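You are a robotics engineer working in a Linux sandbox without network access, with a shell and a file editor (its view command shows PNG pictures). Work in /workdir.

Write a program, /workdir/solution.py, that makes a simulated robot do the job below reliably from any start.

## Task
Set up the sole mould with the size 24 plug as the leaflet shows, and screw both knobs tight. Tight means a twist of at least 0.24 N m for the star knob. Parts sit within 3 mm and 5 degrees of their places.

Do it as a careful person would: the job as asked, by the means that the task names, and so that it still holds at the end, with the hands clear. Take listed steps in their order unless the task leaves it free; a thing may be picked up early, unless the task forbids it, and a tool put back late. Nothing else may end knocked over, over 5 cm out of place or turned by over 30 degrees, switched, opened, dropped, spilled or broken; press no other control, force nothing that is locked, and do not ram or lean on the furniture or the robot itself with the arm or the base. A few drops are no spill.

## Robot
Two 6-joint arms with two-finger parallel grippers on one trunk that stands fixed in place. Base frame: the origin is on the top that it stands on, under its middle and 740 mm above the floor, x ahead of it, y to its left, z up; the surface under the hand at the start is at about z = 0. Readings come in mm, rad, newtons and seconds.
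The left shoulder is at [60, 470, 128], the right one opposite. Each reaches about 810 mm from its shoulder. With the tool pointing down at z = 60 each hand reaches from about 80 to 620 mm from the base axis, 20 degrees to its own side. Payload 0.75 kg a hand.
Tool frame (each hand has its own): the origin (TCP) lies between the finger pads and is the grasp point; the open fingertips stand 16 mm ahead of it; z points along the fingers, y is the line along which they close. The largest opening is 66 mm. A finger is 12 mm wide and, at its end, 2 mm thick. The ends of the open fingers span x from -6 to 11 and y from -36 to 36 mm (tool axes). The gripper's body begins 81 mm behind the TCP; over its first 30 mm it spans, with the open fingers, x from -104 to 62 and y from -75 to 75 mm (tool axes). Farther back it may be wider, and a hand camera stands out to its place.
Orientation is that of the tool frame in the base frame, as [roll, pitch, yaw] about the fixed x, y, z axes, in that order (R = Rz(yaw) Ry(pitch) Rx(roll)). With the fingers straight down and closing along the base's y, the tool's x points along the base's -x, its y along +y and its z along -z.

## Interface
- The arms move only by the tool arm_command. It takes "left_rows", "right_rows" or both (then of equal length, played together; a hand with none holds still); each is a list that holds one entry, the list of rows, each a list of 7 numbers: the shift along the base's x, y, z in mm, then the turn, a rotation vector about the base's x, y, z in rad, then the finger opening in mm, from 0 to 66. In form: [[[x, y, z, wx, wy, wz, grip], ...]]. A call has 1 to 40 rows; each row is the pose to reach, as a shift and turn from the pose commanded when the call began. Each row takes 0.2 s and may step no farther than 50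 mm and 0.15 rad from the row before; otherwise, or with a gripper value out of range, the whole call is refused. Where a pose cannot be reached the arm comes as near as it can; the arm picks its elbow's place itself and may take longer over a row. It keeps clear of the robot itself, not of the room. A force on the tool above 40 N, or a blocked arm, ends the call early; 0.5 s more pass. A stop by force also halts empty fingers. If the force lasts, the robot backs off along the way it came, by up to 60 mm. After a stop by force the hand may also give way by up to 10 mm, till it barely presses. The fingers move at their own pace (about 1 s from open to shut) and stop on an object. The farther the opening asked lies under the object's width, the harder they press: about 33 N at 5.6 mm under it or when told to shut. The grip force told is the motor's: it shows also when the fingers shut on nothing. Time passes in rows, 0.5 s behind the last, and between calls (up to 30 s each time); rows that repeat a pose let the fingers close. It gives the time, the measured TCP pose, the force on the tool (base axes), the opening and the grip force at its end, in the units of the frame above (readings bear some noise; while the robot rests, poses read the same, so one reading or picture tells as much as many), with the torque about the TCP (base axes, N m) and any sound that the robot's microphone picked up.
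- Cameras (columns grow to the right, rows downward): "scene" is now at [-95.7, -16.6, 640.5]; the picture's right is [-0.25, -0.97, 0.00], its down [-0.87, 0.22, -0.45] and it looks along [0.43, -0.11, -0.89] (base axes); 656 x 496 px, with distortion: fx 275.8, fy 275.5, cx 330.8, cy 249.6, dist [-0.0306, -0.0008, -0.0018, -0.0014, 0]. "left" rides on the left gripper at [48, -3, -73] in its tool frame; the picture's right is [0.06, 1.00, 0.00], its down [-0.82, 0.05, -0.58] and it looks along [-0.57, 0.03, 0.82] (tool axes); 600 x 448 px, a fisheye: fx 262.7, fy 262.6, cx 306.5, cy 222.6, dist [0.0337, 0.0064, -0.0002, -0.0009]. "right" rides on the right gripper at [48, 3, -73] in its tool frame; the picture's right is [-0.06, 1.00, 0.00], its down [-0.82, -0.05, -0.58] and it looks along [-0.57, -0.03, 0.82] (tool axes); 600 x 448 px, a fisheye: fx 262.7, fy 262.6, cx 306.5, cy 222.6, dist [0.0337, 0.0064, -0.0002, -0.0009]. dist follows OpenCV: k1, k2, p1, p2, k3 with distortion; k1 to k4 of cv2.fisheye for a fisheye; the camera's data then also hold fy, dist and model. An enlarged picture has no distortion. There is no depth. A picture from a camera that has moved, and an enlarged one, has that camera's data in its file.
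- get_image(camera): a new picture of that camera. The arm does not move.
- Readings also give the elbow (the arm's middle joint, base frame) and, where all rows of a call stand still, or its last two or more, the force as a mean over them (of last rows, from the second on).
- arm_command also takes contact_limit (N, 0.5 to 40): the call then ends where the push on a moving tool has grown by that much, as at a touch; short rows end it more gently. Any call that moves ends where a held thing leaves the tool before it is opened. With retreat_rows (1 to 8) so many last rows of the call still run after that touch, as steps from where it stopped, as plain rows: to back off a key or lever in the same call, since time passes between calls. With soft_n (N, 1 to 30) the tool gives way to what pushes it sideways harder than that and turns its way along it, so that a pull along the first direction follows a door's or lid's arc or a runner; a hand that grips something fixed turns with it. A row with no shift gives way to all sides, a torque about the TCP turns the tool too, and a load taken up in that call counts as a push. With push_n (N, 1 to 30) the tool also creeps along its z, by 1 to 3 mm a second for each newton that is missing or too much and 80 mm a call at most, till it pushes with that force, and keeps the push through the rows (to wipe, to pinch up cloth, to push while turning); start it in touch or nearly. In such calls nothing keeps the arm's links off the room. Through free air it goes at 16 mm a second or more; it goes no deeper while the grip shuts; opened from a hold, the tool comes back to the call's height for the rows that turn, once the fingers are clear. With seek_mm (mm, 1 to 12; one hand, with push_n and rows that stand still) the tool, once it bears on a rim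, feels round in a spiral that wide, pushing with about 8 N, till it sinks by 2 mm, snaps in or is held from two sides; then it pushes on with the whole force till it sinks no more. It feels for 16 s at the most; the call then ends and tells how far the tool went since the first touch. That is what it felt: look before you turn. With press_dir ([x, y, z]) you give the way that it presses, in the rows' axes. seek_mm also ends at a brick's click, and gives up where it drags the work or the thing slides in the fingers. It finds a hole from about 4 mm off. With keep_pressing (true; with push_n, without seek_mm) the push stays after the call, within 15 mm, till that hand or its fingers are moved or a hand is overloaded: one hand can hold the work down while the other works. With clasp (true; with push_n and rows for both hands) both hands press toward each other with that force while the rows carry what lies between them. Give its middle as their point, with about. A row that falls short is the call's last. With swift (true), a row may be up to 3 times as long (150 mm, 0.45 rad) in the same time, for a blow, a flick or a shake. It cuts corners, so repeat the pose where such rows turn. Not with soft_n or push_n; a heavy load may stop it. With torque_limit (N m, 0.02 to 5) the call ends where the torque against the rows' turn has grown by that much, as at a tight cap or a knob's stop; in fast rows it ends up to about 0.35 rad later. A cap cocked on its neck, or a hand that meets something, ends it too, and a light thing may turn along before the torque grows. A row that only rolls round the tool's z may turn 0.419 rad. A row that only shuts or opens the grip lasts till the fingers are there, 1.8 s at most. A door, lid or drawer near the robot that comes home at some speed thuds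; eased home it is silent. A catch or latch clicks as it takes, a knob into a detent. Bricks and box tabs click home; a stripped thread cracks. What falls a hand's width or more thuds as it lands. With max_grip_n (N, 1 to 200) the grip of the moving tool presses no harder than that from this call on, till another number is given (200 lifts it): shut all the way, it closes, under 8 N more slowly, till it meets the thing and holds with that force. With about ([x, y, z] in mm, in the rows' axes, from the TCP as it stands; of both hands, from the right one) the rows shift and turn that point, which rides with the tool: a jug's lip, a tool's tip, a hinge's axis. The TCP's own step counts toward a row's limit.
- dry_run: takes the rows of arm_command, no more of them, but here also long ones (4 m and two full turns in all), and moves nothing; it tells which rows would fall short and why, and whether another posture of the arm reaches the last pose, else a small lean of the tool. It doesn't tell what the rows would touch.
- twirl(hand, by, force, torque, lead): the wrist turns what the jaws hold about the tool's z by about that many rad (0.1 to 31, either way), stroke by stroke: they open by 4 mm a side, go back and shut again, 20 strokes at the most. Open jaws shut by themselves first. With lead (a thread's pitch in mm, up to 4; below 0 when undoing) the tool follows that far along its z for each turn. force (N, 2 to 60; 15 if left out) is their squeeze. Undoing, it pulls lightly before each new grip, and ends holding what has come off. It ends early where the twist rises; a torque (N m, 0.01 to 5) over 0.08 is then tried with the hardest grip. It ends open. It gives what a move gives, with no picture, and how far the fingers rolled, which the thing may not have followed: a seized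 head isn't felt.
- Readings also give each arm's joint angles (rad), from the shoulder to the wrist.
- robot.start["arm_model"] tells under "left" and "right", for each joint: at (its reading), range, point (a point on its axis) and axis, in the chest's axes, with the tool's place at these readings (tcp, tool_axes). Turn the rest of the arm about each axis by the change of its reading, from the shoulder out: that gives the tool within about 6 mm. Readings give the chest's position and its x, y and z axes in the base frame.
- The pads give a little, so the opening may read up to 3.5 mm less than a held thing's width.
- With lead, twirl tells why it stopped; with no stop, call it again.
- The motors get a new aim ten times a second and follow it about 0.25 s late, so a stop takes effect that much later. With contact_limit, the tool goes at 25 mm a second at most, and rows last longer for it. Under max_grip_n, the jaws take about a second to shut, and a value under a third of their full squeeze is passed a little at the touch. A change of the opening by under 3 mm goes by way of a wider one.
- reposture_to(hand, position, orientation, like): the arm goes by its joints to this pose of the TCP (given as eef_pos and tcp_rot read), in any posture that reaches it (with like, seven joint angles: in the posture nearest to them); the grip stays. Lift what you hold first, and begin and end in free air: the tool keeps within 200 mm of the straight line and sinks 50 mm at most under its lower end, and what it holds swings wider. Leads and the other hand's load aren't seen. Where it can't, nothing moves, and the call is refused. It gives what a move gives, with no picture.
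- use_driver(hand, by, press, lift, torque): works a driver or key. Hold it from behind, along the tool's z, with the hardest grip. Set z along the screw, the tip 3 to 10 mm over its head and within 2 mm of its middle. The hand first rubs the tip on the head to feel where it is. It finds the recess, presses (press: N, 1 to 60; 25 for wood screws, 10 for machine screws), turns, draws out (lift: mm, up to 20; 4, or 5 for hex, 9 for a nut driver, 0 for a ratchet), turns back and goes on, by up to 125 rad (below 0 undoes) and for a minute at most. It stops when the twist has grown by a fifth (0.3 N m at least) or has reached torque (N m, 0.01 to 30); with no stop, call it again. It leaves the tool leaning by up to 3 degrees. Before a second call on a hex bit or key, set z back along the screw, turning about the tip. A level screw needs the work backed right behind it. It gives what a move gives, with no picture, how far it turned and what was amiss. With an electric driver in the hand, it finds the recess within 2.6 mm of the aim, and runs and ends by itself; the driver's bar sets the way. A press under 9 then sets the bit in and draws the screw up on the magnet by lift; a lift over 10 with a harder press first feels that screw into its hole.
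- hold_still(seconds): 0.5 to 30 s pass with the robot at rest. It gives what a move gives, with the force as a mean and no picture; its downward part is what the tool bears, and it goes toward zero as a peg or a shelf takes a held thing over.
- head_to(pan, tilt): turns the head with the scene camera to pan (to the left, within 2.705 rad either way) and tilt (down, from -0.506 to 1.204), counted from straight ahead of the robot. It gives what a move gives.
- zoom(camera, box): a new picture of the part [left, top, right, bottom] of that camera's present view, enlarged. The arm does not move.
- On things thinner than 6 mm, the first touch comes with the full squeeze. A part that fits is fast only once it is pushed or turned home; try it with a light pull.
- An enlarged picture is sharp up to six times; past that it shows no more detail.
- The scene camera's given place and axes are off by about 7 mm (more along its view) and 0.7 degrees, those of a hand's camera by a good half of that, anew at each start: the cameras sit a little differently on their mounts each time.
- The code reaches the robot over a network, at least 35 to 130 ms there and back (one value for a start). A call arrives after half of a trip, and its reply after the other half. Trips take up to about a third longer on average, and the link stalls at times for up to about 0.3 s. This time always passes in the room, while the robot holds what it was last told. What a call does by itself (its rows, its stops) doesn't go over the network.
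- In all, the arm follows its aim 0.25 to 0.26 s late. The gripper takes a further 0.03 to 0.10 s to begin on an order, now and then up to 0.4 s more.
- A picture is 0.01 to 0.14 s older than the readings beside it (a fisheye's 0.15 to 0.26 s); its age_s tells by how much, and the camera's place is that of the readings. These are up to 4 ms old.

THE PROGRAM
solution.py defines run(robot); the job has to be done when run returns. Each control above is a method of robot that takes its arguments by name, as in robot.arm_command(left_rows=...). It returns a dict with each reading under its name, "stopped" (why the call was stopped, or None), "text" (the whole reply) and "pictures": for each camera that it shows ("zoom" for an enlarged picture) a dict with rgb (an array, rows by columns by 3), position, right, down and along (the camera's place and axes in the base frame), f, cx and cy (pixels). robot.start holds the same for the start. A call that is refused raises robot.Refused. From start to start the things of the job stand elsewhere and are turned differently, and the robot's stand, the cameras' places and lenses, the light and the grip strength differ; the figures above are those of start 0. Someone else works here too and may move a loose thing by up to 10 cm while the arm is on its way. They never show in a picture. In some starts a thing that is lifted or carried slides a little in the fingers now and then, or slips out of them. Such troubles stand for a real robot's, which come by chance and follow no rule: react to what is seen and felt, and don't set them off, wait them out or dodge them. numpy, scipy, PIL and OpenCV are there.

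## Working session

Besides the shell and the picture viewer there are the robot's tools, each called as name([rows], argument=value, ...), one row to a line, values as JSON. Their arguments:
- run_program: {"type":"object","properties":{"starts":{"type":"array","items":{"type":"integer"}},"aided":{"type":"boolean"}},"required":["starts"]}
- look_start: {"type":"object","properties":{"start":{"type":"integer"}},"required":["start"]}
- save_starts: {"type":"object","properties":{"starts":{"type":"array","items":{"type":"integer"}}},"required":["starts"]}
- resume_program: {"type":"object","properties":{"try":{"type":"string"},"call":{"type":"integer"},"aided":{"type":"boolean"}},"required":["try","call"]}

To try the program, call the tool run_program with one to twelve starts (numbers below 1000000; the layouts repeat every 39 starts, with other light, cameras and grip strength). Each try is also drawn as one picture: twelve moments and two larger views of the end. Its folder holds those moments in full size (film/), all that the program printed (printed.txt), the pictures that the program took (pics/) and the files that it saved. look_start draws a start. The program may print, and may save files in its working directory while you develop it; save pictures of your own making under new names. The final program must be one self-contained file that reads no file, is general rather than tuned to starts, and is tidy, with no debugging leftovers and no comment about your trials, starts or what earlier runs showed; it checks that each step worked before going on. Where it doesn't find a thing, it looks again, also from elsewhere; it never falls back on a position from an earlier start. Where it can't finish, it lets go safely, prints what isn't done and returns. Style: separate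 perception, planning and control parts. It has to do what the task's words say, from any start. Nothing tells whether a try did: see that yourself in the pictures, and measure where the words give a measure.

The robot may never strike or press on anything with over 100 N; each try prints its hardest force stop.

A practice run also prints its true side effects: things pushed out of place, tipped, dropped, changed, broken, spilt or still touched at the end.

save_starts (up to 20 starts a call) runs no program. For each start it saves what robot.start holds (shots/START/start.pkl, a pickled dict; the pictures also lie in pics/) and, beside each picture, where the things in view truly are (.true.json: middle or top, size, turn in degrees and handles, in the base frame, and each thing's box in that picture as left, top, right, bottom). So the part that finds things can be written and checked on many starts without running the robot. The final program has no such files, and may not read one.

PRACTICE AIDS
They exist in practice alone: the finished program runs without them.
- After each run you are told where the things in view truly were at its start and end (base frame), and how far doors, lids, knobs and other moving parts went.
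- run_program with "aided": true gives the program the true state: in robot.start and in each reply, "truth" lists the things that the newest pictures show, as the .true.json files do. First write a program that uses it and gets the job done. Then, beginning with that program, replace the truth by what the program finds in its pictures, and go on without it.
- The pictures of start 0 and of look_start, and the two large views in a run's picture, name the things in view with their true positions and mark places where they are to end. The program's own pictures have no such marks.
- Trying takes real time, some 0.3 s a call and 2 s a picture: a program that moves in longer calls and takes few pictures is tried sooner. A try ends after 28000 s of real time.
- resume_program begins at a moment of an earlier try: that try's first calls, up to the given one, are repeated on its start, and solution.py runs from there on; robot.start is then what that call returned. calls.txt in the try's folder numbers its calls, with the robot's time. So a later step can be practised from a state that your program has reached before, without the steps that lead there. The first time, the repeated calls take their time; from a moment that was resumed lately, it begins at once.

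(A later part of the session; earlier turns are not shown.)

```bash
cd /workdir; cat src/00_head.py src/10_geometry.py src/15_arms.py src/20_shapes.py
```

```text
"""Sets up the sole mould: heel and toe, waist, size 24 plug, ring plate, top plate, two knobs.

The file has four parts: geometry (frames, the arms, the shapes of the parts), perception, planning and
control. Lengths are in mm, angles in rad. Poses are 4 x 4 matrices in the world frame, which is the base
frame as the scene camera sees it, levelled on the table top.
"""
import re

import cv2
import numpy as np
from scipy.interpolate import CubicSpline
from scipy.spatial.transform import Rotation

# ======================================================================================================
# Geometry
# ======================================================================================================

UP = np.array([0.0, 0.0, 1.0])


def turn(vector):
    return cv2.Rodrigues(np.asarray(vector, float))[0]


def turn_vector(rotation):
    return Rotation.from_matrix(rotation).as_rotvec()


def about_y(angle):
    c, s = np.cos(angle), np.sin(angle)
    return np.array([[c, 0, s], [0, 1, 0], [-s, 0, c]])


def about_z(angle):
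    c, s = np.cos(angle), np.sin(angle)
    return np.array([[c, -s, 0], [s, c, 0], [0, 0, 1]])


def frame(rotation=None, place=(0, 0, 0)):
    pose = np.eye(4)
    if rotation is not None:
        pose[:3, :3] = rotation
    pose[:3, 3] = place
    return pose


def flat(x, y, yaw=0.0, z=0.0):
    return frame(about_z(yaw), (x, y, z))


def inverse(pose):
    return frame(pose[:3, :3].T, -pose[:3, :3].T @ pose[:3, 3])


def carry(pose, points):
    return np.asarray(points, float) @ pose[:3, :3].T + pose[:3, 3]


def shifted(pose, by):
    return frame(pose[:3, :3], pose[:3, 3] + by)


def nudged(pose, step):
    """The pose shifted by step[:3] and turned about its own origin by step[3:], both in world axes."""
    return frame(turn(step[3:]) @ pose[:3, :3], pose[:3, 3] + step[:3])


def difference(pose, other):
    """The step that takes other to pose."""
    return np.r_[pose[:3, 3] - other[:3, 3], turn_vector(pose[:3, :3] @ other[:3, :3].T)]


def yaw_of(pose):
    return np.arctan2(pose[1, 0], pose[0, 0])


def tilt_of(pose):
    return np.arccos(np.clip(pose[2, 2], -1, 1))


def wrapped(angle, period=2 * np.pi):
    return (angle + period / 2) % period - period / 2


def norm(vectors):
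    return np.linalg.norm(vectors, axis=-1)


def unit(vectors):
    return vectors / (norm(vectors)[..., None] + 1e-12)


def fingers_down(yaw):
    """The tool's axes with the fingers straight down and its x along the given heading."""
    return about_z(yaw) @ np.diag([1.0, -1.0, -1.0])


# ---- The arms. Joints: waist, shoulder, elbow, forearm roll, wrist pitch, wrist roll. ----

SIDES = {"left": -1, "right": 1}
UPPER_ARM = np.array([59.55, 0.0, 300.0])
FOREARM = 300.0
WRIST_TO_TCP = 199.7


class Kinematics:
    def __init__(self, start, side):
        model = start["arm_model"][side]
        self.sense = SIDES[side]
        self.shoulder = np.add(model["point"][1], start["chest position"])
        self.limits = np.delete(np.array(model["range"]), 2, 0)

    def chain(self, joints):
        """The tool's pose, and a point on each joint's axis with that axis."""
        rotation, point, points, axes = np.eye(3), self.shoulder, [], []
        links = (0 * UP, UPPER_ARM, FOREARM * UP, 0 * UP, 0 * UP, WRIST_TO_TCP * UP)
        for angle, rolls, link in zip(joints, (1, 0, 0, 1, 0, 1), links):
            points.append(point)
            axes.append(self.sense * rotation[:, 2] if rolls else rotation[:, 1])
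            rotation = rotation @ (about_z(self.sense * angle) if rolls else about_y(angle))
            point = point + rotation @ link
        return frame(rotation, point), np.array(points), np.array(axes)

    def pose(self, joints):
        return self.chain(joints)[0]

    def joints(self, pose):
        """The joint angles with the elbow up; a pose out of reach gives the stretched arm."""
        wrist = pose[:3, 3] - WRIST_TO_TCP * pose[:3, 2] - self.shoulder
        heading, out = np.arctan2(wrist[1], wrist[0]), np.hypot(wrist[0], wrist[1])
        upper, kink = norm(UPPER_ARM), np.arctan2(UPPER_ARM[0], UPPER_ARM[2])
        bend = np.arccos(np.clip((wrist @ wrist - upper ** 2 - FOREARM ** 2) / (2 * upper * FOREARM), -1, 1))
        lift = np.arctan2(out, wrist[2]) - np.arctan2(FOREARM * np.sin(bend), upper + FOREARM * np.cos(bend)) - kink
        hand = (about_z(heading) @ about_y(lift + bend + kink)).T @ pose[:3, :3]
        return np.array([self.sense * heading, lift, bend + kink, self.sense * np.arctan2(hand[1, 2], hand[0, 2]),
                         np.arccos(np.clip(hand[2, 2], -1, 1)), self.sense * np.arctan2(hand[2, 1], -hand[2, 0])])


# ---- Shapes. A part's frame lies under its middle, with x from heel to toe. ----

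def respaced(points, step=0.5):
    loop = np.r_[points, points[:1]]
    run = np.r_[0, np.cumsum(norm(np.diff(loop, axis=0)))]
    at = np.linspace(0, run[-1], int(run[-1] / step), endpoint=False)
    return np.c_[np.interp(at, run, loop[:, 0]), np.interp(at, run, loop[:, 1])]


def outward(outline):
    along = unit(np.roll(outline, -1, 0) - np.roll(outline, 1, 0))
    return np.c_[along[:, 1], -along[:, 0]]


def circle(radius, middle=(0, 0), ripple=0.0):
    angle = np.linspace(0, 2 * np.pi, 240, endpoint=False)
    return respaced((radius + ripple * np.cos(6 * angle))[:, None] * np.c_[np.cos(angle), np.sin(angle)] + middle)


def rectangle(length, width, radius=0.0, middle=(0, 0)):
    points = []
    for k, corner in enumerate([(1, 1), (-1, 1), (-1, -1), (1, -1)]):
        angle = np.linspace(k, k + 1, 8) * np.pi / 2
        centre = np.multiply(corner, (length / 2 - radius, width / 2 - radius))
        points.extend(centre + (radius + 1e-3) * np.c_[np.cos(angle), np.sin(angle)])
    return respaced(np.array(points) + middle)


SOLE_POINTS = [
    (78.0, 3.0), (76.7, 10.4), (70.6, 19.1), (60.0, 26.0), (49.9, 29.6), (39.9, 31.1), (30.0, 31.4), (20.0, 30.5),
    (10.0, 28.5), (0.1, 26.3), (-10.0, 25.0), (-20.0, 24.7), (-35.0, 24.9), (-50.0, 24.7), (-60.0, 23.2),
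    (-70.2, 18.3), (-76.3, 9.6), (-77.9, -1.0), (-76.0, -10.5), (-69.8, -18.7), (-59.9, -23.6), (-50.0, -25.3),
    (-35.0, -26.0), (-20.0, -27.2), (-5.0, -29.2), (10.0, -31.3), (20.0, -32.2), (30.0, -32.0), (40.0, -30.5),
    (50.0, -27.8), (60.2, -23.3), (70.2, -15.6), (76.5, -5.0)]


def sole(inset=0.0, first=-99.0, last=99.0):
    """The cavity's outline, drawn in by inset and cut off at two places along its length."""
    loop = np.array(SOLE_POINTS + SOLE_POINTS[:1], float)
    run = np.r_[0, np.cumsum(norm(np.diff(loop, axis=0)))]
    outline = CubicSpline(run, loop, bc_type="periodic")(np.linspace(0, run[-1], 1600, endpoint=False))
    outline -= inset * outward(outline)
    return respaced(outline[(outline[:, 0] >= first) & (outline[:, 0] <= last)])


class Prism:
    """An upright prism with holes. edges names the edges that show: t(op), b(ottom) and s(ides)."""

    def __init__(self, outline, bottom, top, holes=(), edges="tbs", hole_edges="tb"):
        self.bottom, self.top = bottom, top
        self.loops = [(outline, outward(outline), edges)] + [(hole, -outward(hole), hole_edges) for hole in holes]
        self.corner = outline.min(0) - 12
        size = np.ceil((outline.max(0) + 12 - self.corner) * 4).astype(int)
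        inside = np.zeros(size[::-1], np.uint8)
        for k, (loop, _, _) in enumerate(self.loops):
            cv2.fillPoly(inside, [np.rint((loop - self.corner) * 64).astype(np.int32)], int(k == 0), shift=4)
        self.depth = (cv2.distanceTransform(inside, cv2.DIST_L2, 5)
                      - cv2.distanceTransform(1 - inside, cv2.DIST_L2, 5)) / 4

    def depth_at(self, points):
        """How far the points lie inside the outline, seen from above; below zero outside it."""
        cell = np.rint((points[..., :2] - self.corner) * 4).astype(int)
        return self.depth[np.clip(cell[..., 1], 0, len(self.depth) - 1),
                          np.clip(cell[..., 0], 0, self.depth.shape[1] - 1)]

    def hides(self, points, eye, margin):
        """Which points the prism covers, grown by margin, for an eye that lies above them."""
        rise = np.maximum(eye[2] - points[:, 2], 1e-3)
        low = np.maximum(self.bottom, points[:, 2] + 0.8)
        heights = low[:, None] + (self.top - low)[:, None] * np.linspace(0, 1, 7)
        passing = points[:, None] + ((heights - points[:, 2:]) / rise[:, None])[..., None] * (eye - points)[:, None]
        return (low < self.top) & (self.depth_at(passing).max(1) > -margin)

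    def edge_points(self, eye, spacing):
        """Rows of point, direction and weight along the edges that are turned to the eye."""
        rows = []
        for loop, normal, edges in self.loops:
            facing = np.sum(normal * unit(eye[:2] - loop), 1)
            wall = np.sum(normal * (eye[:2] - loop), 1) / np.hypot(norm(eye[:2] - loop), eye[2] - self.bottom)
            smooth = np.sum(np.roll(normal, 2, 0) * np.roll(normal, -2, 0), 1) > 0.7
            chosen = smooth & (np.arange(len(loop)) % int(np.clip(spacing * 2, 1, len(loop) // 12)) == 0)
            along = np.c_[-normal[:, 1], normal[:, 0], np.zeros(len(loop))]
            for letter, height, keep, weight in (("t", self.top, chosen, 1.0),
                                                 ("b", self.bottom, chosen & (wall > 0.1), 0.5)):
                if letter in edges:
                    count = keep.sum()
                    rows.append(np.c_[loop[keep], np.full(count, height), along[keep], np.full(count, weight)])
            if "s" in edges:
                heights = np.arange(self.bottom + 1.5, self.top - 1, min(spacing, 3.0))
                for k in np.flatnonzero(facing * np.roll(facing, -1) < 0):
                    rows.append(np.c_[np.tile(loop[k], (len(heights), 1)), heights,
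                                      np.tile([0, 0, 1, 0.7], (len(heights), 1))])
        return np.concatenate(rows) if rows else np.zeros((0, 7))


MOULD_TOP = 25.6
CAVITY_FLOOR = 17.8
INSERT_HEIGHT = 15.7
RING_THICKNESS = 13.9
TOP_BOSS = 2.6
TOP_THICKNESS = 10.1
PLATES_TOP = MOULD_TOP + RING_THICKNESS + TOP_THICKNESS - TOP_BOSS
STUD_TOP = 59.8
POSTS = ((-86.0, -37.0), (86.0, 37.0))
PLUG_IN_WAIST = (-1.0, 0.1)
PLATE_HOLES = [circle(6.75, POSTS[0]), circle(8.75, POSTS[1])]

# Where each part's frame lies in the mould's frame when the part is in its place.
SEATS = {
    "heel": flat(-54.0, -0.65, z=CAVITY_FLOOR),
    "toe": flat(44.1, -0.4, z=CAVITY_FLOOR),
    "waist": flat(-9.9, -1.3, z=CAVITY_FLOOR),
    "plug": flat(-10.9, -1.2, z=CAVITY_FLOOR),
    "ring": flat(0, 0, z=MOULD_TOP),
    "top": flat(0, 0, z=MOULD_TOP + RING_THICKNESS - TOP_BOSS),
}

SHAPES = {
    "mould": [Prism(rectangle(230, 144), CAVITY_FLOOR, MOULD_TOP, [sole(0.15)], edges="t"),
              Prism(rectangle(230, 144), 0, CAVITY_FLOOR, edges="b"),
              Prism(circle(5.9, POSTS[0]), MOULD_TOP, 46, edges="bs"),
              Prism(circle(7.95, POSTS[1]), MOULD_TOP, 46, edges="bs"),
              Prism(circle(3.9, POSTS[0]), 50, STUD_TOP - 1, edges="s"),
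              Prism(circle(3.9, POSTS[1]), 50, STUD_TOP - 1, edges="s"),
              Prism(circle(3.0, POSTS[0]), STUD_TOP - 1, STUD_TOP, edges="t"),
              Prism(circle(3.0, POSTS[1]), STUD_TOP - 1, STUD_TOP, edges="t"),
              Prism(rectangle(266, 16), 2, CAVITY_FLOOR, edges="")],
    "heel": [Prism(sole(0.87, last=-30.7) - (-54.0, -0.65), 0, INSERT_HEIGHT)],
    "toe": [Prism(sole(0.81, first=10.9) - (44.1, -0.4), 0, INSERT_HEIGHT)],
    "waist": [Prism(sole(1.11, -27.75, 13.35) - (-7.2, -1.2), 0, INSERT_HEIGHT, [circle(9.46, PLUG_IN_WAIST)])],
    "plug": [Prism(circle(8.8), 0, 15.4)],
    "ring": [Prism(rectangle(210, 110, 6.3), 0, RING_THICKNESS, [sole()] + PLATE_HOLES)],
    "top": [Prism(rectangle(210, 110, 6.3), 0, TOP_THICKNESS, PLATE_HOLES, hole_edges="t"),
            Prism(rectangle(60, 12.2, 1), TOP_THICKNESS, 35, edges="bs"),
            Prism(rectangle(68, 21, 2), 35, 42, edges="")],
    "knob": [Prism(circle(16.76, ripple=1.31), 12.9, 26.5), Prism(circle(12.15), 0, 12.9, edges="bs")],
    "leaflet": [Prism(rectangle(24, 420), 0, 6, edges="")]
    + [Prism(rectangle(200 - 0.57 * z, 432, middle=(83 + 0.285 * z, 0)), z, z + 22, edges="")
       for z in range(0, 264, 22)],
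    "tin": [Prism(circle(49), 0, 60)],
    "pole": [Prism(circle(55), 0, 40), Prism(circle(32), 40, 700)],
    "foot": [Prism(circle(95), 0, 9), Prism(circle(62), 9, 170)],
}
PERIOD = {"plug": 0.0, "tin": 0.0, "knob": np.pi / 3}

DIGITS = {
    2: [(-4.1, 1.8), (-3.5, 2.6), (-2.4, 2.85), (-1.2, 2.5), (-0.8, 1.4), (-1.35, 0.2), (-3.5, -1.7), (-4.1, -2.7),
        (-0.5, -2.7)],
    3: [(1.0, 1.85), (1.6, 2.65), (2.7, 2.9), (3.9, 2.5), (4.3, 1.55), (3.7, 0.5), (2.3, 0.05), (3.85, -0.35),
        (4.45, -1.45), (3.9, -2.5), (2.6, -2.85), (1.4, -2.5), (0.9, -1.65)],
    4: [(3.7, -3.0), (3.7, 2.85), (0.65, -1.3), (4.8, -1.3)],
    5: [(4.55, 2.8), (1.5, 2.8), (1.2, 0.3), (2.85, 0.8), (4.1, 0.3), (4.55, -1.0), (4.0, -2.4), (2.65, -2.85),
        (1.45, -2.5), (1.0, -1.8)],
}
PLUG_SIZES = (23, 24, 25)
WANTED_SIZE = 24
```

```bash
cd /workdir; cat src/30_camera.py src/33_search.py
```

```text
# ======================================================================================================
# Perception
# ======================================================================================================

class Picture:
    """One picture with its lens. Points are given in the camera's frame."""

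    def __init__(self, data):
        self.rgb = np.ascontiguousarray(data["rgb"][..., :3])
        self.size = np.array(self.rgb.shape[1::-1])
        self.focal = np.array([data["f"], data.get("fy", data["f"])], float)
        self.centre = np.array([data["cx"], data["cy"]], float)
        self.model, self.dist = data.get("model"), data.get("dist")
        axes = Rotation.from_matrix(np.array([data["right"], data["down"], data["along"]], float).T)
        self.reported = frame(axes.as_matrix(), data["position"])
        self.smooth = cv2.GaussianBlur(self.rgb.astype(np.float32), (0, 0), 0.7)
        self.usable = np.zeros(self.rgb.shape[:2], np.uint8)
        self.usable[3:-3, 3:-3] = 1

    def pixels(self, points):
        x, y, z = np.moveaxis(np.asarray(points, float), -1, 0)
        k = self.dist
        if self.model == "fisheye":
            radius = np.hypot(x, y) + 1e-9
            angle = np.arctan2(radius, z)
            scale = angle * np.polyval([k[3], k[2], k[1], k[0], 1], angle ** 2) / radius
            u, v = x * scale, y * scale
        else:
            u, v = x / np.maximum(z, 1e-3), y / np.maximum(z, 1e-3)
            if k is not None:
                r2 = np.minimum(u * u + v * v, 4.0)
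                scale = np.polyval([k[4], k[1], k[0], 1], r2)
                u, v = (u * scale + 2 * k[2] * u * v + k[3] * (r2 + 2 * u * u),
                        v * scale + 2 * k[3] * u * v + k[2] * (r2 + 2 * v * v))
        return np.stack([u, v], -1) * self.focal + self.centre

    def gradient(self, points):
        """The pixels' derivative by the points, n x 2 x 3."""
        here = self.pixels(points)
        return np.stack([(self.pixels(points + step) - here) * 100 for step in np.eye(3) / 100], -1)

    def shows(self, pixels):
        cell = np.clip(np.rint(pixels), 0, self.size - 1).astype(int)
        return self.usable[cell[..., 1], cell[..., 0]] > 0

    def colours(self, pixels):
        pixels = np.asarray(pixels, np.float32)
        return cv2.remap(self.smooth, pixels[..., 0], pixels[..., 1], cv2.INTER_LINEAR,
                         borderMode=cv2.BORDER_REPLICATE)

    def contrast(self, pixels, normals, offsets):
        """The strength of an edge at each offset along each normal, against the brightness there."""
        line = pixels[:, None] + normals[:, None] * offsets[None, :, None]
        across, along = normals[:, None] * 0.7, np.c_[-normals[:, 1], normals[:, 0]][:, None]
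        ahead = sum(self.colours(line + across + k * along) for k in (-1, 0, 1)) / 3
        behind = sum(self.colours(line - across + k * along) for k in (-1, 0, 1)) / 3
        step = norm(ahead - behind)
        return step, step / (40 + (ahead + behind).mean(-1) / 2)


class Belief:
    """A pose and its covariance, in the terms of nudged(). A search leaves the former pose in expected."""

    def __init__(self, pose, spread):
        self.pose = pose
        self.cov = np.diag(np.square(spread)) if np.ndim(spread) == 1 else spread
        self.expected = None

    @property
    def place(self):
        return self.pose[:3, 3]


class Thing(Belief):
    def __init__(self, kind, pose, spread=np.zeros(6)):
        super().__init__(pose, spread)
        self.kind, self.shape = kind, SHAPES[kind]
        self.seated = self.tight = False
        self.size = None


class View(Belief):
    """The pictures that one camera took from one pose."""

    def __init__(self, pictures, pose, spread=np.zeros(6)):
        super().__init__(pose, spread)
        self.pictures = pictures


class Trace:
    """The edge points of one thing that one picture should show."""

    def __init__(self, view, picture, thing, others):
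        self.view, self.picture, self.thing = view, picture, thing
        eye = carry(inverse(thing.pose), view.place)
        spacing = max(4 * norm(eye) / picture.focal[0], 3.0 if thing.kind in LARGE else 1.2)
        rows = np.concatenate([prism.edge_points(eye, spacing) for prism in thing.shape])
        rows = rows[picture.shows(picture.pixels(carry(inverse(view.pose) @ thing.pose, rows[:, :3])))]
        for prism in thing.shape:
            own = abs(prism.depth_at(rows[:, :3])) < 0.5
            rows = rows[~np.where(own, prism.hides(rows[:, :3], eye, -0.6), prism.hides(rows[:, :3], eye, 0.7))]
        for other in others:
            if other is not thing and len(rows) and may_cover(other, thing, view.place):
                back = inverse(other.pose)
                for prism in other.shape:
                    rows = rows[~prism.hides(carry(back @ thing.pose, rows[:, :3]), carry(back, view.place), 0.7)]
        self.points, self.directions, self.weights = rows[:, :3], rows[:, 3:6], rows[:, 6]

    def project(self):
        """Sets the points' pixels, their edges' normals and the pixels' derivatives by the two poses."""
        world = carry(self.thing.pose, self.points)
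        axes = self.view.pose[:3, :3]
        local = (world - self.view.place) @ axes
        self.pixels = self.picture.pixels(local)
        slope = self.picture.gradient(local) @ axes.T
        along = unit(np.einsum("nij,nj->ni", slope, self.directions @ self.thing.pose[:3, :3].T))
        self.normals = np.c_[along[:, 1], -along[:, 0]]
        self.by_thing = np.concatenate([slope, np.cross((world - self.thing.place)[:, None], slope)], -1)
        self.by_view = -np.concatenate([slope, np.cross((world - self.view.place)[:, None], slope)], -1)

    def match(self, reach):
        """Finds for each point the most likely edge within reach pixels; returns its offset and weight."""
        offsets = np.arange(-np.ceil(reach) - 1, np.ceil(reach) + 1.1, 0.5)
        step, strength = self.picture.contrast(self.pixels, self.normals, offsets)
        peak = np.zeros(step.shape, bool)
        peak[:, 1:-1] = (step[:, 1:-1] >= step[:, :-2]) & (step[:, 1:-1] > step[:, 2:])
        merit = peak * np.sqrt(np.minimum(strength, 0.5)) * np.exp(-0.7 * (offsets / reach) ** 2)
        rows, best = np.arange(len(step)), np.clip(merit.argmax(1), 1, len(offsets) - 2)
        before, at, after = step[rows, best - 1], step[rows, best], step[rows, best + 1]
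        offset = offsets[best] + np.clip(0.25 * (before - after) / np.minimum(before - 2 * at + after, -1e-6), -1, 1)
        return offset, peak[rows, best] * np.clip((strength[rows, best] - 0.03) / 0.1, 0, 1)


LARGE = ("mould", "ring", "top")
RADIUS = {kind: max(norm(prism.loops[0][0]).max() for prism in shape) for kind, shape in SHAPES.items()}


def may_cover(other, thing, eye):
    sight = unit(thing.place - eye)
    return norm(np.cross(other.place - eye, sight)) < RADIUS[other.kind] + RADIUS[thing.kind] + 40


def may_show(view, picture, thing):
    middle = carry(inverse(view.pose), thing.place)
    radius = RADIUS[thing.kind] + 20
    if thing.kind == "leaflet" or middle[2] < -radius or (picture.model == "fisheye" and norm(middle) > 420 + radius):
        return False
    pixel = picture.pixels(middle)
    return middle[2] < 2 * radius or np.all(
        abs(pixel - picture.size / 2) < picture.size / 2 + 2 * radius * picture.focal / middle[2])


def traces_of(views, things, others):
    traces = [Trace(view, picture, thing, others) for view in views for picture in view.pictures
              for thing in things if may_show(view, picture, thing)]
    traces = [trace for trace in traces if len(trace.points) >= 6]
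    for trace in traces:
        trace.project()
    return traces


def fit(views, things, others=(), reaches=(6, 4, 3, 2, 1.5, 1.5)):
    """Moves the views and things, as far as their covariances allow, till the edges meet the pictures."""
    free = [item for item in list(views) + list(things) if item.cov.any()]
    slot = {id(item): slice(6 * k, 6 * k + 6) for k, item in enumerate(free)}
    priors = [(item.pose if item.expected is None else item.expected,
               np.linalg.inv(item.cov + np.diag([1e-6] * 3 + [1e-10] * 3))) for item in free]
    for round_, reach in enumerate(reaches):
        if round_ % 3 == 0:
            traces = traces_of(views, things, list(things) + list(others))
        matrix, vector = np.zeros((6 * len(free),) * 2), np.zeros(6 * len(free))
        for item, (pose, information) in zip(free, priors):
            at = slot[id(item)]
            matrix[at, at] = information
            vector[at] = information @ difference(pose, item.pose)
        for trace in traces:
            trace.project()
            offset, weight = trace.match(reach)
            # Neighbouring points share their errors, so a long trace counts for less per point.
            weight = weight * trace.weights / (1 + (offset / (0.4 * reach)) ** 2) / (0.3 + len(offset) / 200)
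            parts = [(slot[id(item)], np.einsum("ni,nij->nj", trace.normals, slope))
                     for item, slope in ((trace.view, trace.by_view), (trace.thing, trace.by_thing))
                     if id(item) in slot]
            for at, rows in parts:
                vector[at] += rows.T @ (weight * offset)
                for other, columns in parts:
                    matrix[at, other] += rows.T @ (weight[:, None] * columns)
        cov = np.linalg.inv(matrix)
        for item in free:
            item.pose = nudged(item.pose, (cov @ vector)[slot[id(item)]])
    for item in free:
        item.cov, item.expected = cov[slot[id(item)], slot[id(item)]], None


def support(views, things, others=()):
    """The share of the things' visible edge points that lie on an edge, and how many are visible."""
    hits = total = count = 0
    for trace in traces_of(views, things, list(things) + list(others)):
        offset, weight = trace.match(2.0)
        hits += np.sum(trace.weights * weight * np.exp(-(offset / 1.5) ** 2))
        total += trace.weights.sum()
        count += len(offset)
    return hits / max(total, 1), count


def sweep(traces, slopes, steps, reach=60):
    """Scores each row of steps by how well the traces meet edges when moved along their slopes."""
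    offsets = np.arange(-reach, reach + 1.0)
    score = np.zeros(len(steps))
    total = 0
    for trace, slope in zip(traces, slopes):
        stride = max(1, len(trace.points) // 150)
        pixels, normals, weights = trace.pixels[::stride], trace.normals[::stride], trace.weights[::stride]
        strength = np.clip((trace.picture.contrast(pixels, normals, offsets)[1] - 0.03) / 0.15, 0, 1)
        strength = cv2.GaussianBlur(strength, (5, 1), 1.0)
        across = np.einsum("ni,nij->nj", normals, slope[::stride]) @ steps.T
        cell = np.clip(np.rint(across).astype(int) + reach, 0, 2 * reach)
        score += weights @ np.take_along_axis(strength, cell, 1)
        total += weights.sum()
    return score / max(total, 1)


def grid(*axes):
    return np.stack(np.meshgrid(*axes, indexing="ij"), -1).reshape(-1, len(axes))


# ---- Searching ----

RANDOM = np.random.default_rng(0)


def edge_field(colours):
    """Each pixel's edge as a vector at twice the angle of its normal, of length one where the edge is clear."""
    dx, dy = cv2.Sobel(colours, cv2.CV_32F, 1, 0) / 8, cv2.Sobel(colours, cv2.CV_32F, 0, 1) / 8
    field = np.dstack([(dx * dx - dy * dy).sum(-1), 2 * (dx * dy).sum(-1)])
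    size = norm(field)
    strength = np.clip((np.sqrt(size) / (40 + colours.mean(-1)) - 0.015) / 0.07, 0, 1)
    return field * (strength / (size + 1e-6))[..., None]


def doubled(normals):
    x, y = np.moveaxis(normals, -1, 0)
    return np.stack([x * x - y * y, 2 * x * y], -1)


def align(item, view, things, others=(), widen=1.0):
    """Tries many poses of the view or of one thing, spread by its covariance, and moves it to the best."""
    picture = view.pictures[0]
    field = edge_field(picture.smooth) * picture.usable[..., None]
    item.expected = item.pose
    for cov in (item.cov * widen ** 2, item.cov * widen ** 2 / 16):
        traces = traces_of([View([picture], view.pose)], things, list(things) + list(others))
        if not traces:
            return
        pixels, normals, weights, slopes = (
            np.concatenate([getattr(trace, name) for trace in traces])
            for name in ("pixels", "normals", "weights", "by_view" if item is view else "by_thing"))
        chosen = RANDOM.choice(len(pixels), min(len(pixels), 200), replace=False)
        pixels, slopes = pixels[chosen], slopes[chosen].reshape(-1, 6)
        wanted = doubled(normals[chosen]) * weights[chosen, None] / weights[chosen].sum()
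        information = np.linalg.inv(cov + np.diag([1e-4] * 3 + [1e-8] * 3))
        leverage = slopes.T @ slopes / len(chosen)
        stray = np.sqrt(np.trace(leverage @ cov))
        steps = RANDOM.multivariate_normal(np.zeros(6), cov * 1.3, int(np.clip(20 * stray ** 2, 500, 20000)))
        for blur in np.geomspace(np.clip(stray / 8, 1, 5), 0.8, 4):
            blurred = cv2.GaussianBlur(field, (0, 0), blur)
            at = (pixels + (steps @ slopes.T).reshape(len(steps), -1, 2)).astype(np.float32)
            score = cv2.remap(blurred, at, None, cv2.INTER_LINEAR).reshape(len(steps), -1) @ wanted.ravel()
            score -= 0.003 * np.sum(steps @ information * steps, 1)
            best = steps[np.argsort(-score)[:len(steps) // 40]]
            scatter = np.linalg.inv(4 * information + 4 * leverage / blur ** 2)
            steps = np.r_[best, np.repeat(best, 19, 0)
                          + RANDOM.multivariate_normal(np.zeros(6), scatter, 19 * len(best))]
        item.pose = nudged(item.pose, best[0])


HUES = {"heel": (27, 14), "toe": (212, 20), "plug": (47, 14), "knob": (0, 14)}
TABLE_TINT = np.array([0.78, 1.0, 0.92])


def likeness(colours, kind, table):
    """How well the colours suit a kind of thing, from 0 to 1, in the light that gives the table its colour."""
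    colours = (colours * TABLE_TINT / table).astype(np.float32)
    hue, saturation, value = np.moveaxis(cv2.cvtColor(colours, cv2.COLOR_RGB2HSV), -1, 0)
    if kind in HUES:
        middle, width = HUES[kind]
        return np.clip(2.5 - 2 * abs(wrapped(hue - middle, 360)) / width, 0, 1) * np.clip(saturation / 0.1 - 1.5, 0, 1)
    green = (colours[..., 1] - (colours[..., 0] + colours[..., 2]) / 2) / (value + 0.02)
    if kind == "table":
        return np.clip(green / 0.04 - 1, 0, 1) * np.clip(value / 0.1 - 3, 0, 1) * (abs(hue - 155) < 50)
    darkest = {"leaflet": 1.25, "waist": 0.8}.get(kind, 0.3)
    return np.clip(2.4 - green / 0.05, 0, 1) * np.clip(4 - saturation / 0.1, 0, 1) * np.clip((value - darkest) / 0.2, 0, 1)


def template(prism, yaw, cell, half):
    """The outline's edges and, as a third layer, its inside against the ground around it."""
    steps = cell * np.arange(-half, half + 1)
    depth = prism.depth_at(np.dstack(np.meshgrid(steps, steps)) @ about_z(yaw)[:2, :2])
    band = np.exp(-0.5 * (depth / (0.7 * cell)) ** 2)
    edges = doubled(unit(np.dstack(np.gradient(depth)[::-1]))) * band[..., None] / band.sum()
    inside, around = depth > 1, (depth < -2) & (depth > -9)
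    return np.dstack([edges, 0.6 * (inside / inside.sum() - around / around.sum())]).astype(np.float32)


def plane_pixels(view, picture, xs, ys, height):
    points = np.dstack([*np.meshgrid(xs, ys), np.full((len(ys), len(xs)), height)])
    return picture.pixels(carry(inverse(view.pose), points))


def locate(view, picture, kind, middle, reach, cell, table=None, level=0.0, turns=(0, np.pi), apart=25.0):
    """Yields poses of an upright thing within reach of middle and within a range of turns, the best first."""
    prism = SHAPES[kind][0]
    radius = norm(prism.loops[0][0]).max()
    half = int((radius + 9) / cell)
    xs, ys = (centre + cell * np.arange(-count - half, count + half + 1)
              for centre, count in zip(middle, (np.broadcast_to(reach, 2) / cell).astype(int)))
    pixels = plane_pixels(view, picture, xs, ys, level + prism.top)
    colours = picture.colours(pixels)
    layers = np.dstack([edge_field(colours), 0 * colours[..., 0] if table is None else likeness(colours, kind, table)])
    layers = (layers * picture.shows(pixels)[..., None]).astype(np.float32)
    span = min(turns[1], PERIOD.get(kind, 2 * np.pi) / 2)
    yaws = turns[0] + np.linspace(-span, span, int(np.ceil(span * radius / cell)) + 1)
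    best, which = np.full((len(ys) - 2 * half, len(xs) - 2 * half), -1, np.float32), 0
    for k, yaw in enumerate(yaws):
        score = cv2.matchTemplate(layers, template(prism, yaw, cell, half), cv2.TM_CCORR)
        best, which = np.maximum(best, score), np.where(score > best, k, which)
    while best.max() > 0.15:
        row, column = np.unravel_index(best.argmax(), best.shape)
        yield flat(xs[column + half], ys[row + half], yaws[which[row, column]], level), float(best.max())
        cv2.circle(best, (int(column), int(row)), int(apart / cell), 0, -1)


def read_plug(view, picture, plug):
    """How well the plug's top matches each size's digits, and by how much these are turned on it."""
    steps = np.arange(-8, 8.01, 0.2)
    face = np.dstack([*np.meshgrid(steps, steps), np.full((len(steps),) * 2, plug.shape[0].top)])
    light = np.log(10 + picture.colours(picture.pixels(carry(inverse(view.pose) @ plug.pose, face)))[..., :2].mean(-1))
    ink = cv2.morphologyEx(light, cv2.MORPH_BLACKHAT, cv2.getStructuringElement(cv2.MORPH_ELLIPSE, (13, 13)))
    ink = np.minimum(ink, np.percentile(ink, 95)) * (norm(face[..., :2]) < 7.2)

    def match(size, angle):
        stamp = np.zeros((71, 71), np.uint8)
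        strokes = [np.rint((np.array(DIGITS[digit]) @ about_z(angle)[:2, :2].T * 5 + 35) * 16).astype(np.int32)
                   for digit in divmod(size, 10)]
        cv2.polylines(stamp, strokes, False, 255, 3, cv2.LINE_AA, 4)
        stamp = cv2.GaussianBlur(stamp.astype(np.float32), (0, 0), 1.3)
        return cv2.matchTemplate(ink, stamp, cv2.TM_CCOEFF_NORMED).max()

    results = {}
    for size in PLUG_SIZES:
        rough = max((match(size, angle), angle) for angle in np.radians(np.arange(0, 360, 4)))[1]
        angles = np.radians(np.arange(-7, 8))
        matches = [match(size, rough + angle) for angle in angles]
        curve = np.polyfit(angles, matches, 2)
        results[size] = max(matches), rough + np.clip(-curve[1] / (2 * min(curve[0], -1e-6)), -0.07, 0.07)
    return results
```

```bash
cd /workdir; cat src/40_scene.py src/45_eye.py
```

```text
# ---- The things on the table ----

SEARCH_CELLS = {"ring": 4, "top": 4, "mould": 4, "leaflet": 5, "heel": 3, "toe": 3, "waist": 2.5, "knob": 2.5,
                "plug": 2, "tin": 3}
COUNTS = {"knob": 2, "plug": 3}
TABLE_MIDDLE, TABLE_REACH = (320, 0), (420, 700)
CAMERA_SPREAD = (7, 7, 10, 0.012, 0.012, 0.012)


def lying(kind, shift, yaw):
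    """The covariance of a thing that lies flat."""
    return np.diag(np.array([shift, shift, 0, 0, 0, yaw if PERIOD.get(kind, 1) else 0], float) ** 2)


def overlaps(thing, other):
    """Whether the middle of one lies in the other, seen from above."""
    return any(prism.depth_at(carry(inverse(b.pose), a.place)) > 0 or norm((a.place - b.place)[:2]) < 14
               for a, b in ((thing, other), (other, thing)) for prism in b.shape[:2])


class Sight(View):
    """What one camera sees from where it is now."""

    def __init__(self, robot, camera):
        self.robot, self.camera = robot, camera
        picture = Picture(robot.get_image(camera=camera)["pictures"][camera])
        mask_rim(picture)
        super().__init__([picture], picture.reported)

    def enlarge(self, place, radius):
        """An enlarged picture of a ball, or None if that is out of view."""
        wide, middle = self.pictures[0], carry(inverse(self.pose), place)
        pixel = wide.pixels(middle)
        if not wide.shows(pixel):
            return None
        half = np.array([wide.size[0] / wide.size[1] if self.camera == "scene" else 1, 1])
        half = half * max(wide.size[1] / 12, radius * wide.focal[0] / (middle[2] if self.camera == "scene" else norm(middle)))
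        half = np.minimum(half, wide.size / 2 - 1)
        pixel = np.clip(pixel, half, wide.size - half)
        box = [int(round(value)) for value in (*(pixel - half), *(pixel + half))]
        return Picture(self.robot.zoom(camera=self.camera, box=box)["pictures"]["zoom"])

    def table_colour(self):
        pixels = plane_pixels(self, self.pictures[0], np.arange(60, 520, 10), np.arange(-450, 450, 10), 0)
        colours = self.pictures[0].colours(pixels)[self.pictures[0].shows(pixels)]
        return np.median(colours[colours[:, 1] > 1.05 * colours[:, 0]], 0)


class Scene:
    """Where the things are."""

    def __init__(self, robot):
        self.robot = robot
        self.things = []
        self.body = [Thing("pole", frame())] + [
            Thing("foot", flat(*Kinematics(robot.start, side).shoulder[:2])) for side in SIDES]
        self.mount = self.sight = self.table = None

    def all(self, kind):
        return [thing for thing in self.things if thing.kind == kind]

    def besides(self, *things):
        return [thing for thing in self.things if thing not in things]

    @property
    def mould(self):
        return self.all("mould")[0]

    def overlook(self, pan=0.0, tilt=1.0):
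        """Turns the head and takes the scene camera's view."""
        self.robot.head_to(pan=pan, tilt=tilt)
        self.robot.hold_still(seconds=0.5)
        sight = Sight(self.robot, "scene")
        if self.mount is None:
            sight.cov = np.diag(np.square(CAMERA_SPREAD))
        else:
            sight.pose = sight.pose @ self.mount
        return sight

    def survey(self, sight):
        """Finds all things that are not in their seats yet; forgets those that are not where they were."""
        table, pictures = sight.table_colour(), []
        self.things = [thing for thing in self.things if thing.seated or thing.kind == "mould"]
        for kind, cell in SEARCH_CELLS.items():
            turns = (0, 0.8) if kind == "leaflet" else (0, np.pi)
            found = locate(sight, sight.pictures[0], kind, TABLE_MIDDLE, TABLE_REACH, cell, table, turns=turns)
            if kind == "leaflet":
                self.things += self.leaflet_among(sight, found, table)
            for _ in range(12):
                pose, score = next(found, (None, 0)) if len(self.all(kind)) < COUNTS.get(kind, 1) else (None, 0)
                if score < 0.7:
                    break
                rough = Thing(kind, pose)
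                if any(overlaps(rough, other) for other in self.things + self.body):
                    continue
                picture = sight.enlarge(rough.place + 10 * UP, 1.05 * RADIUS[kind] + 15)
                thing = picture and self.examine(sight, picture, rough, table)
                if thing:
                    self.things.append(thing)
                    pictures.append(picture)
        if self.mount is None and self.all("mould"):
            self.level(sight, pictures)
        self.sight, self.table = sight, table

    def search_aloft(self, sight, kind):
        """Looks for a part on the mould and on the plates that lie about; its height and tilt stay in doubt."""
        finds = []
        for base in [thing for thing in self.things if thing.kind in LARGE and not thing.seated]:
            level = max(thing.place[2] + thing.shape[0].top for thing in self.things
                        if thing is base or (thing.seated and thing.kind in LARGE and base.kind == "mould"))
            picture = sight.enlarge(base.place + level * UP, RADIUS[base.kind] + 20 + 60 * (kind in LARGE))
            if picture:
                reach = 70 if kind in LARGE else RADIUS[base.kind]
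                found = locate(sight, picture, kind, base.place, reach, SEARCH_CELLS[kind] / 2, self.table, level)
                for _, (pose, score) in zip(range(3), found):
                    flips = (0, np.pi) if kind in LARGE else (0,)
                    finds += [(score, *self.pin_down(sight, picture, kind, pose @ flat(0, 0, flip))) for flip in flips]
        DEBUG and log("aloft", kind, [(round(a, 2), round(b, 2), c.place.round()) for a, b, c in finds])
        finds = [(score + share, thing) for score, share, thing in finds if score > 0.55 and share > 0.5
                 and all(norm((thing.place - other.place)[:2]) > 12 for other in self.all(kind))]
        if finds:
            self.things.append(max(finds, key=lambda find: find[0])[1])
            self.things[-1].size = 1.0

    def pin_down(self, sight, picture, kind, pose):
        """Fits a thing that may lie higher or lower than it seems; returns the share of edges met and the thing."""
        ray = unit(pose[:3, 3] - sight.place)
        doubt = np.diag(np.square([1.5, 1.5, 1.5] + [0.03 if kind in LARGE else 0.08] * 2 + [0.04]))
        doubt[:3, :3] += 7 ** 2 * np.outer(ray, ray)
        thing, view = Thing(kind, pose, doubt), View([picture], sight.pose)
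        fit([view], [thing], reaches=(5, 4, 3, 2, 1.5))
        thing.cov = doubt
        return support([view], [thing])[0], thing

    def bare(self, points, sight=None):
        """The share of the points where a sight, or else the last survey, shows nothing but the table."""
        sight = sight or self.sight
        pixels = sight.pictures[0].pixels(carry(inverse(sight.pose), points))[None]
        return np.mean(likeness(sight.pictures[0].colours(pixels), "table", self.table) > 0.3)

    def disturbed(self, sight):
        """Whether the table shows where a loose thing should be."""
        for thing in self.things:
            if thing.kind in SEATS or thing.kind == "knob":
                prism = thing.shape[0]
                points = grid(*[np.linspace(-1, 1, 21) * RADIUS[thing.kind]] * 2, [prism.top])
                points = carry(thing.pose, points[prism.depth_at(points) > 3])
                if not thing.seated and self.bare(points, sight) > 0.3:
                    DEBUG and log("disturbed", thing.kind, self.bare(points, sight))
                    return True
        return False

    def leaflet_among(self, sight, found, table):
        """Of the strips that may be its foot, takes the one with paper above it and the table before it."""
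        picture, across = sight.pictures[0], np.linspace(-200, 200, 30)
        paper = np.stack([np.c_[np.full(30, 0.57 * z - 12), across, np.full(30, z)] for z in range(10, 260, 10)])
        ground = np.stack([np.c_[np.full(30, x), across, np.zeros(30)] for x in range(-60, -20, 10)])

        def share(pose, points, kind):
            pixels = picture.pixels(carry(inverse(sight.pose) @ pose, points))
            return np.mean(likeness(picture.colours(pixels), kind, table) * picture.shows(pixels))

        def merit(candidate):
            return candidate[1] + share(candidate[0], paper, "leaflet") + share(candidate[0], ground, "table")

        candidates = [candidate for _, candidate in zip(range(8), found)]
        return [Thing("leaflet", pose) for pose, _ in sorted(candidates, key=merit)[-1:]]

    def examine(self, sight, picture, rough, table):
        """Looks closely at a find; returns the thing if it is what it seemed."""
        kind, results = rough.kind, []
        cell = max(0.6, RADIUS[kind] / 60)
        pose, score = next(locate(sight, picture, kind, rough.place, 10, cell, table), (None, 0))
        if score < 0.6:
            return None
        for flip in (0, np.pi) if kind in LARGE else (0,):
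            view = View([picture], sight.pose, sight.cov)
            thing = Thing(kind, pose @ flat(0, 0, flip), lying(kind, 10, 0.1))
            fit([view], [thing], self.things, reaches=(8, 6, 4, 3, 2, 1.5) if kind in LARGE else (3, 2, 1.5))
            results.append((support([view], [thing], self.things)[0], view, thing))
        share, view, thing = max(results, key=lambda result: result[0])
        DEBUG and log(kind, round(score, 2), np.round([r[0] for r in results], 2))
        if share < (0.62 if kind in LARGE else 0.5):
            return None
        if kind in LARGE:
            sight.pose, sight.cov = view.pose, view.cov
        if kind == "plug":
            self.read_size(view, picture, thing)
        return thing

    @staticmethod
    def read_size(view, picture, plug):
        """Notes by how much the wanted size fits the plug's digits better than any other, and turns its pose to them."""
        matches = read_plug(view, picture, plug)
        DEBUG and log({k: (round(float(a), 2), round(np.degrees(wrapped(b)), 1)) for k, (a, b) in matches.items()})
        match, angle = matches.pop(WANTED_SIZE)
        plug.size = match - max(max(matches.values())[0], 0.55)
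        if plug.size > -0.05:
            plug.pose = plug.pose @ flat(0, 0, angle)

    def level(self, sight, pictures):
        """Fits the scene camera and all things together, which makes the table level."""
        view = View(pictures, sight.pose, CAMERA_SPREAD)
        view.expected = sight.pictures[0].reported
        for thing in self.things:
            thing.cov = lying(thing.kind, 20, 0.1)
        fit([view], self.besides(*self.all("leaflet")), self.all("leaflet"), reaches=(6, 4, 3, 2, 1.5, 1.5))
        sight.pose, sight.cov = view.pose, np.zeros((6, 6))
        self.mount = inverse(sight.pictures[0].reported) @ view.pose


# ---- The hands' cameras ----

def tool_reading(reply, side):
    return frame(Rotation.from_euler("xyz", reply[side + "_tcp_rot"]).as_matrix(), reply[side + "_eef_pos"])


def mask_held(picture, mount, held):
    cover = np.zeros_like(picture.usable)
    for prism in held.shape:
        for height in np.linspace(prism.bottom, prism.top, 8):
            loops = [picture.pixels(carry(inverse(mount) @ held.pose, np.c_[loop[::2], np.full(len(loop[::2]), height)]))
                     for loop, _, _ in prism.loops]
            cv2.fillPoly(cover, [np.rint(np.clip(loop, -9000, 9000)).astype(np.int32) for loop in loops], 1)
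    picture.usable[cv2.dilate(cover, np.ones((7, 7), np.uint8)) > 0] = 0


def measure(view, thing, others=()):
    """Searches a thing's pose within its covariance, or wider; returns the share of its edges that were met."""
    before, cov, tries = thing.pose, thing.cov, []
    for widen in (1, 2.5, 5):
        thing.pose, thing.cov = before, cov * widen ** 2
        align(thing, view, [thing], others)
        fit([view], [thing], others, reaches=(3, 2, 2, 1.5, 1.5))
        tries.append((support([view], [thing], others)[0], thing.pose))
        if tries[-1][0] > 0.66:
            break
    share, pose = max(tries, key=lambda result: result[0] + 0.05 * (result is tries[0]))
    thing.pose = pose if share > 0.45 else before
    return share


class Eye:
    """A hand's camera: tells where the hand, what it holds and the things around it truly are."""

    def __init__(self, robot, side, calibration):
        self.robot, self.side, self.calibration = robot, side, calibration
        self.nominal = inverse(tool_reading(robot.start, side)) @ Picture(robot.start["pictures"][side]).reported
        self.mount = None

    def find_mount(self, opening):
        """Measures the camera's place against the open fingers; tells whether their edges were clear."""
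        sight = Sight(self.robot, self.side)
        sight.pose = self.nominal
        picture = sight.enlarge(np.array([2.5, 0, 8]), 50)
        mount, share = find_mount([picture], self.nominal, opening)
        DEBUG and log("mount", self.side, round(share, 2), difference(mount, self.nominal)[:3].round(1))
        if share > 0.6:
            self.mount = mount
        return share > 0.6

    def take(self, joints, opening, focus=None):
        """Pictures from where the calibration puts the camera; focus is a ball to enlarge."""
        sight = Sight(self.robot, self.side)
        sight.joints = joints
        sight.pose = self.calibration.pose(joints) @ self.mount
        sight.pictures += [picture for picture in [focus and sight.enlarge(*focus)] if picture]
        for picture in sight.pictures:
            mask_fingers(picture, self.mount, opening)
        return sight

    def measure_held(self, sight, held):
        """Refines the pose of a held thing in the tool's frame, and hides it from further use of the pictures."""
        share = measure(View(sight.pictures, self.mount), held)
        for picture in sight.pictures:
            mask_held(picture, self.mount, held)
        return share

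    def settle(self, sight, things, others=()):
        """Finds the camera's true pose from the things in view, and moves those a little that may have shifted.

        Returns for each thing the share of its edges that were met; nothing if the view made no sense.
        """
        poses, covs, known = [thing.pose for thing in things], [thing.cov for thing in things], self.calibration.cov
        for widen in (1, 1, 3, 8):
            self.calibration.cov = known if widen == 1 else known + np.diag((0.03 * widen * Calibration.SPREAD) ** 2)
            prior = moved_by(self.calibration.believe(sight.joints), self.mount)
            sight.pose, sight.cov = prior.pose, prior.cov
            align(sight, sight, things, others, widen=1.3)
            fit([sight], things, others, reaches=(4, 3, 2, 2, 1.5, 1.5))
            shares = {thing: support([sight], [thing], [*things, *others]) for thing in things}
            met = sum(count for share, count in shares.values() if share > 0.55)
            shown = sum(count for _, count in shares.values())
            DEBUG and log("  settle", widen, (difference(sight.pose, prior.pose) * [1, 1, 1, 57, 57, 57]).round(1),
                            " ".join("%s %.2f/%d" % (t.kind, s, c) for t, (s, c) in shares.items() if c > 15))
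            sound = met >= max(30, 0.4 * shown)
            for thing, pose, cov in zip(things, poses, covs):
                if not sound or shares[thing][0] < 0.55:
                    thing.pose, thing.cov = pose, cov
            if sound:
                self.calibration.learn(sight.joints, moved_by(sight, inverse(self.mount)))
                return {thing: share if count >= 12 else 0.0 for thing, (share, count) in shares.items()}
            if shown < 30:
                break
        self.calibration.cov = known
        sight.pose = self.calibration.pose(sight.joints) @ self.mount
        return {}
```

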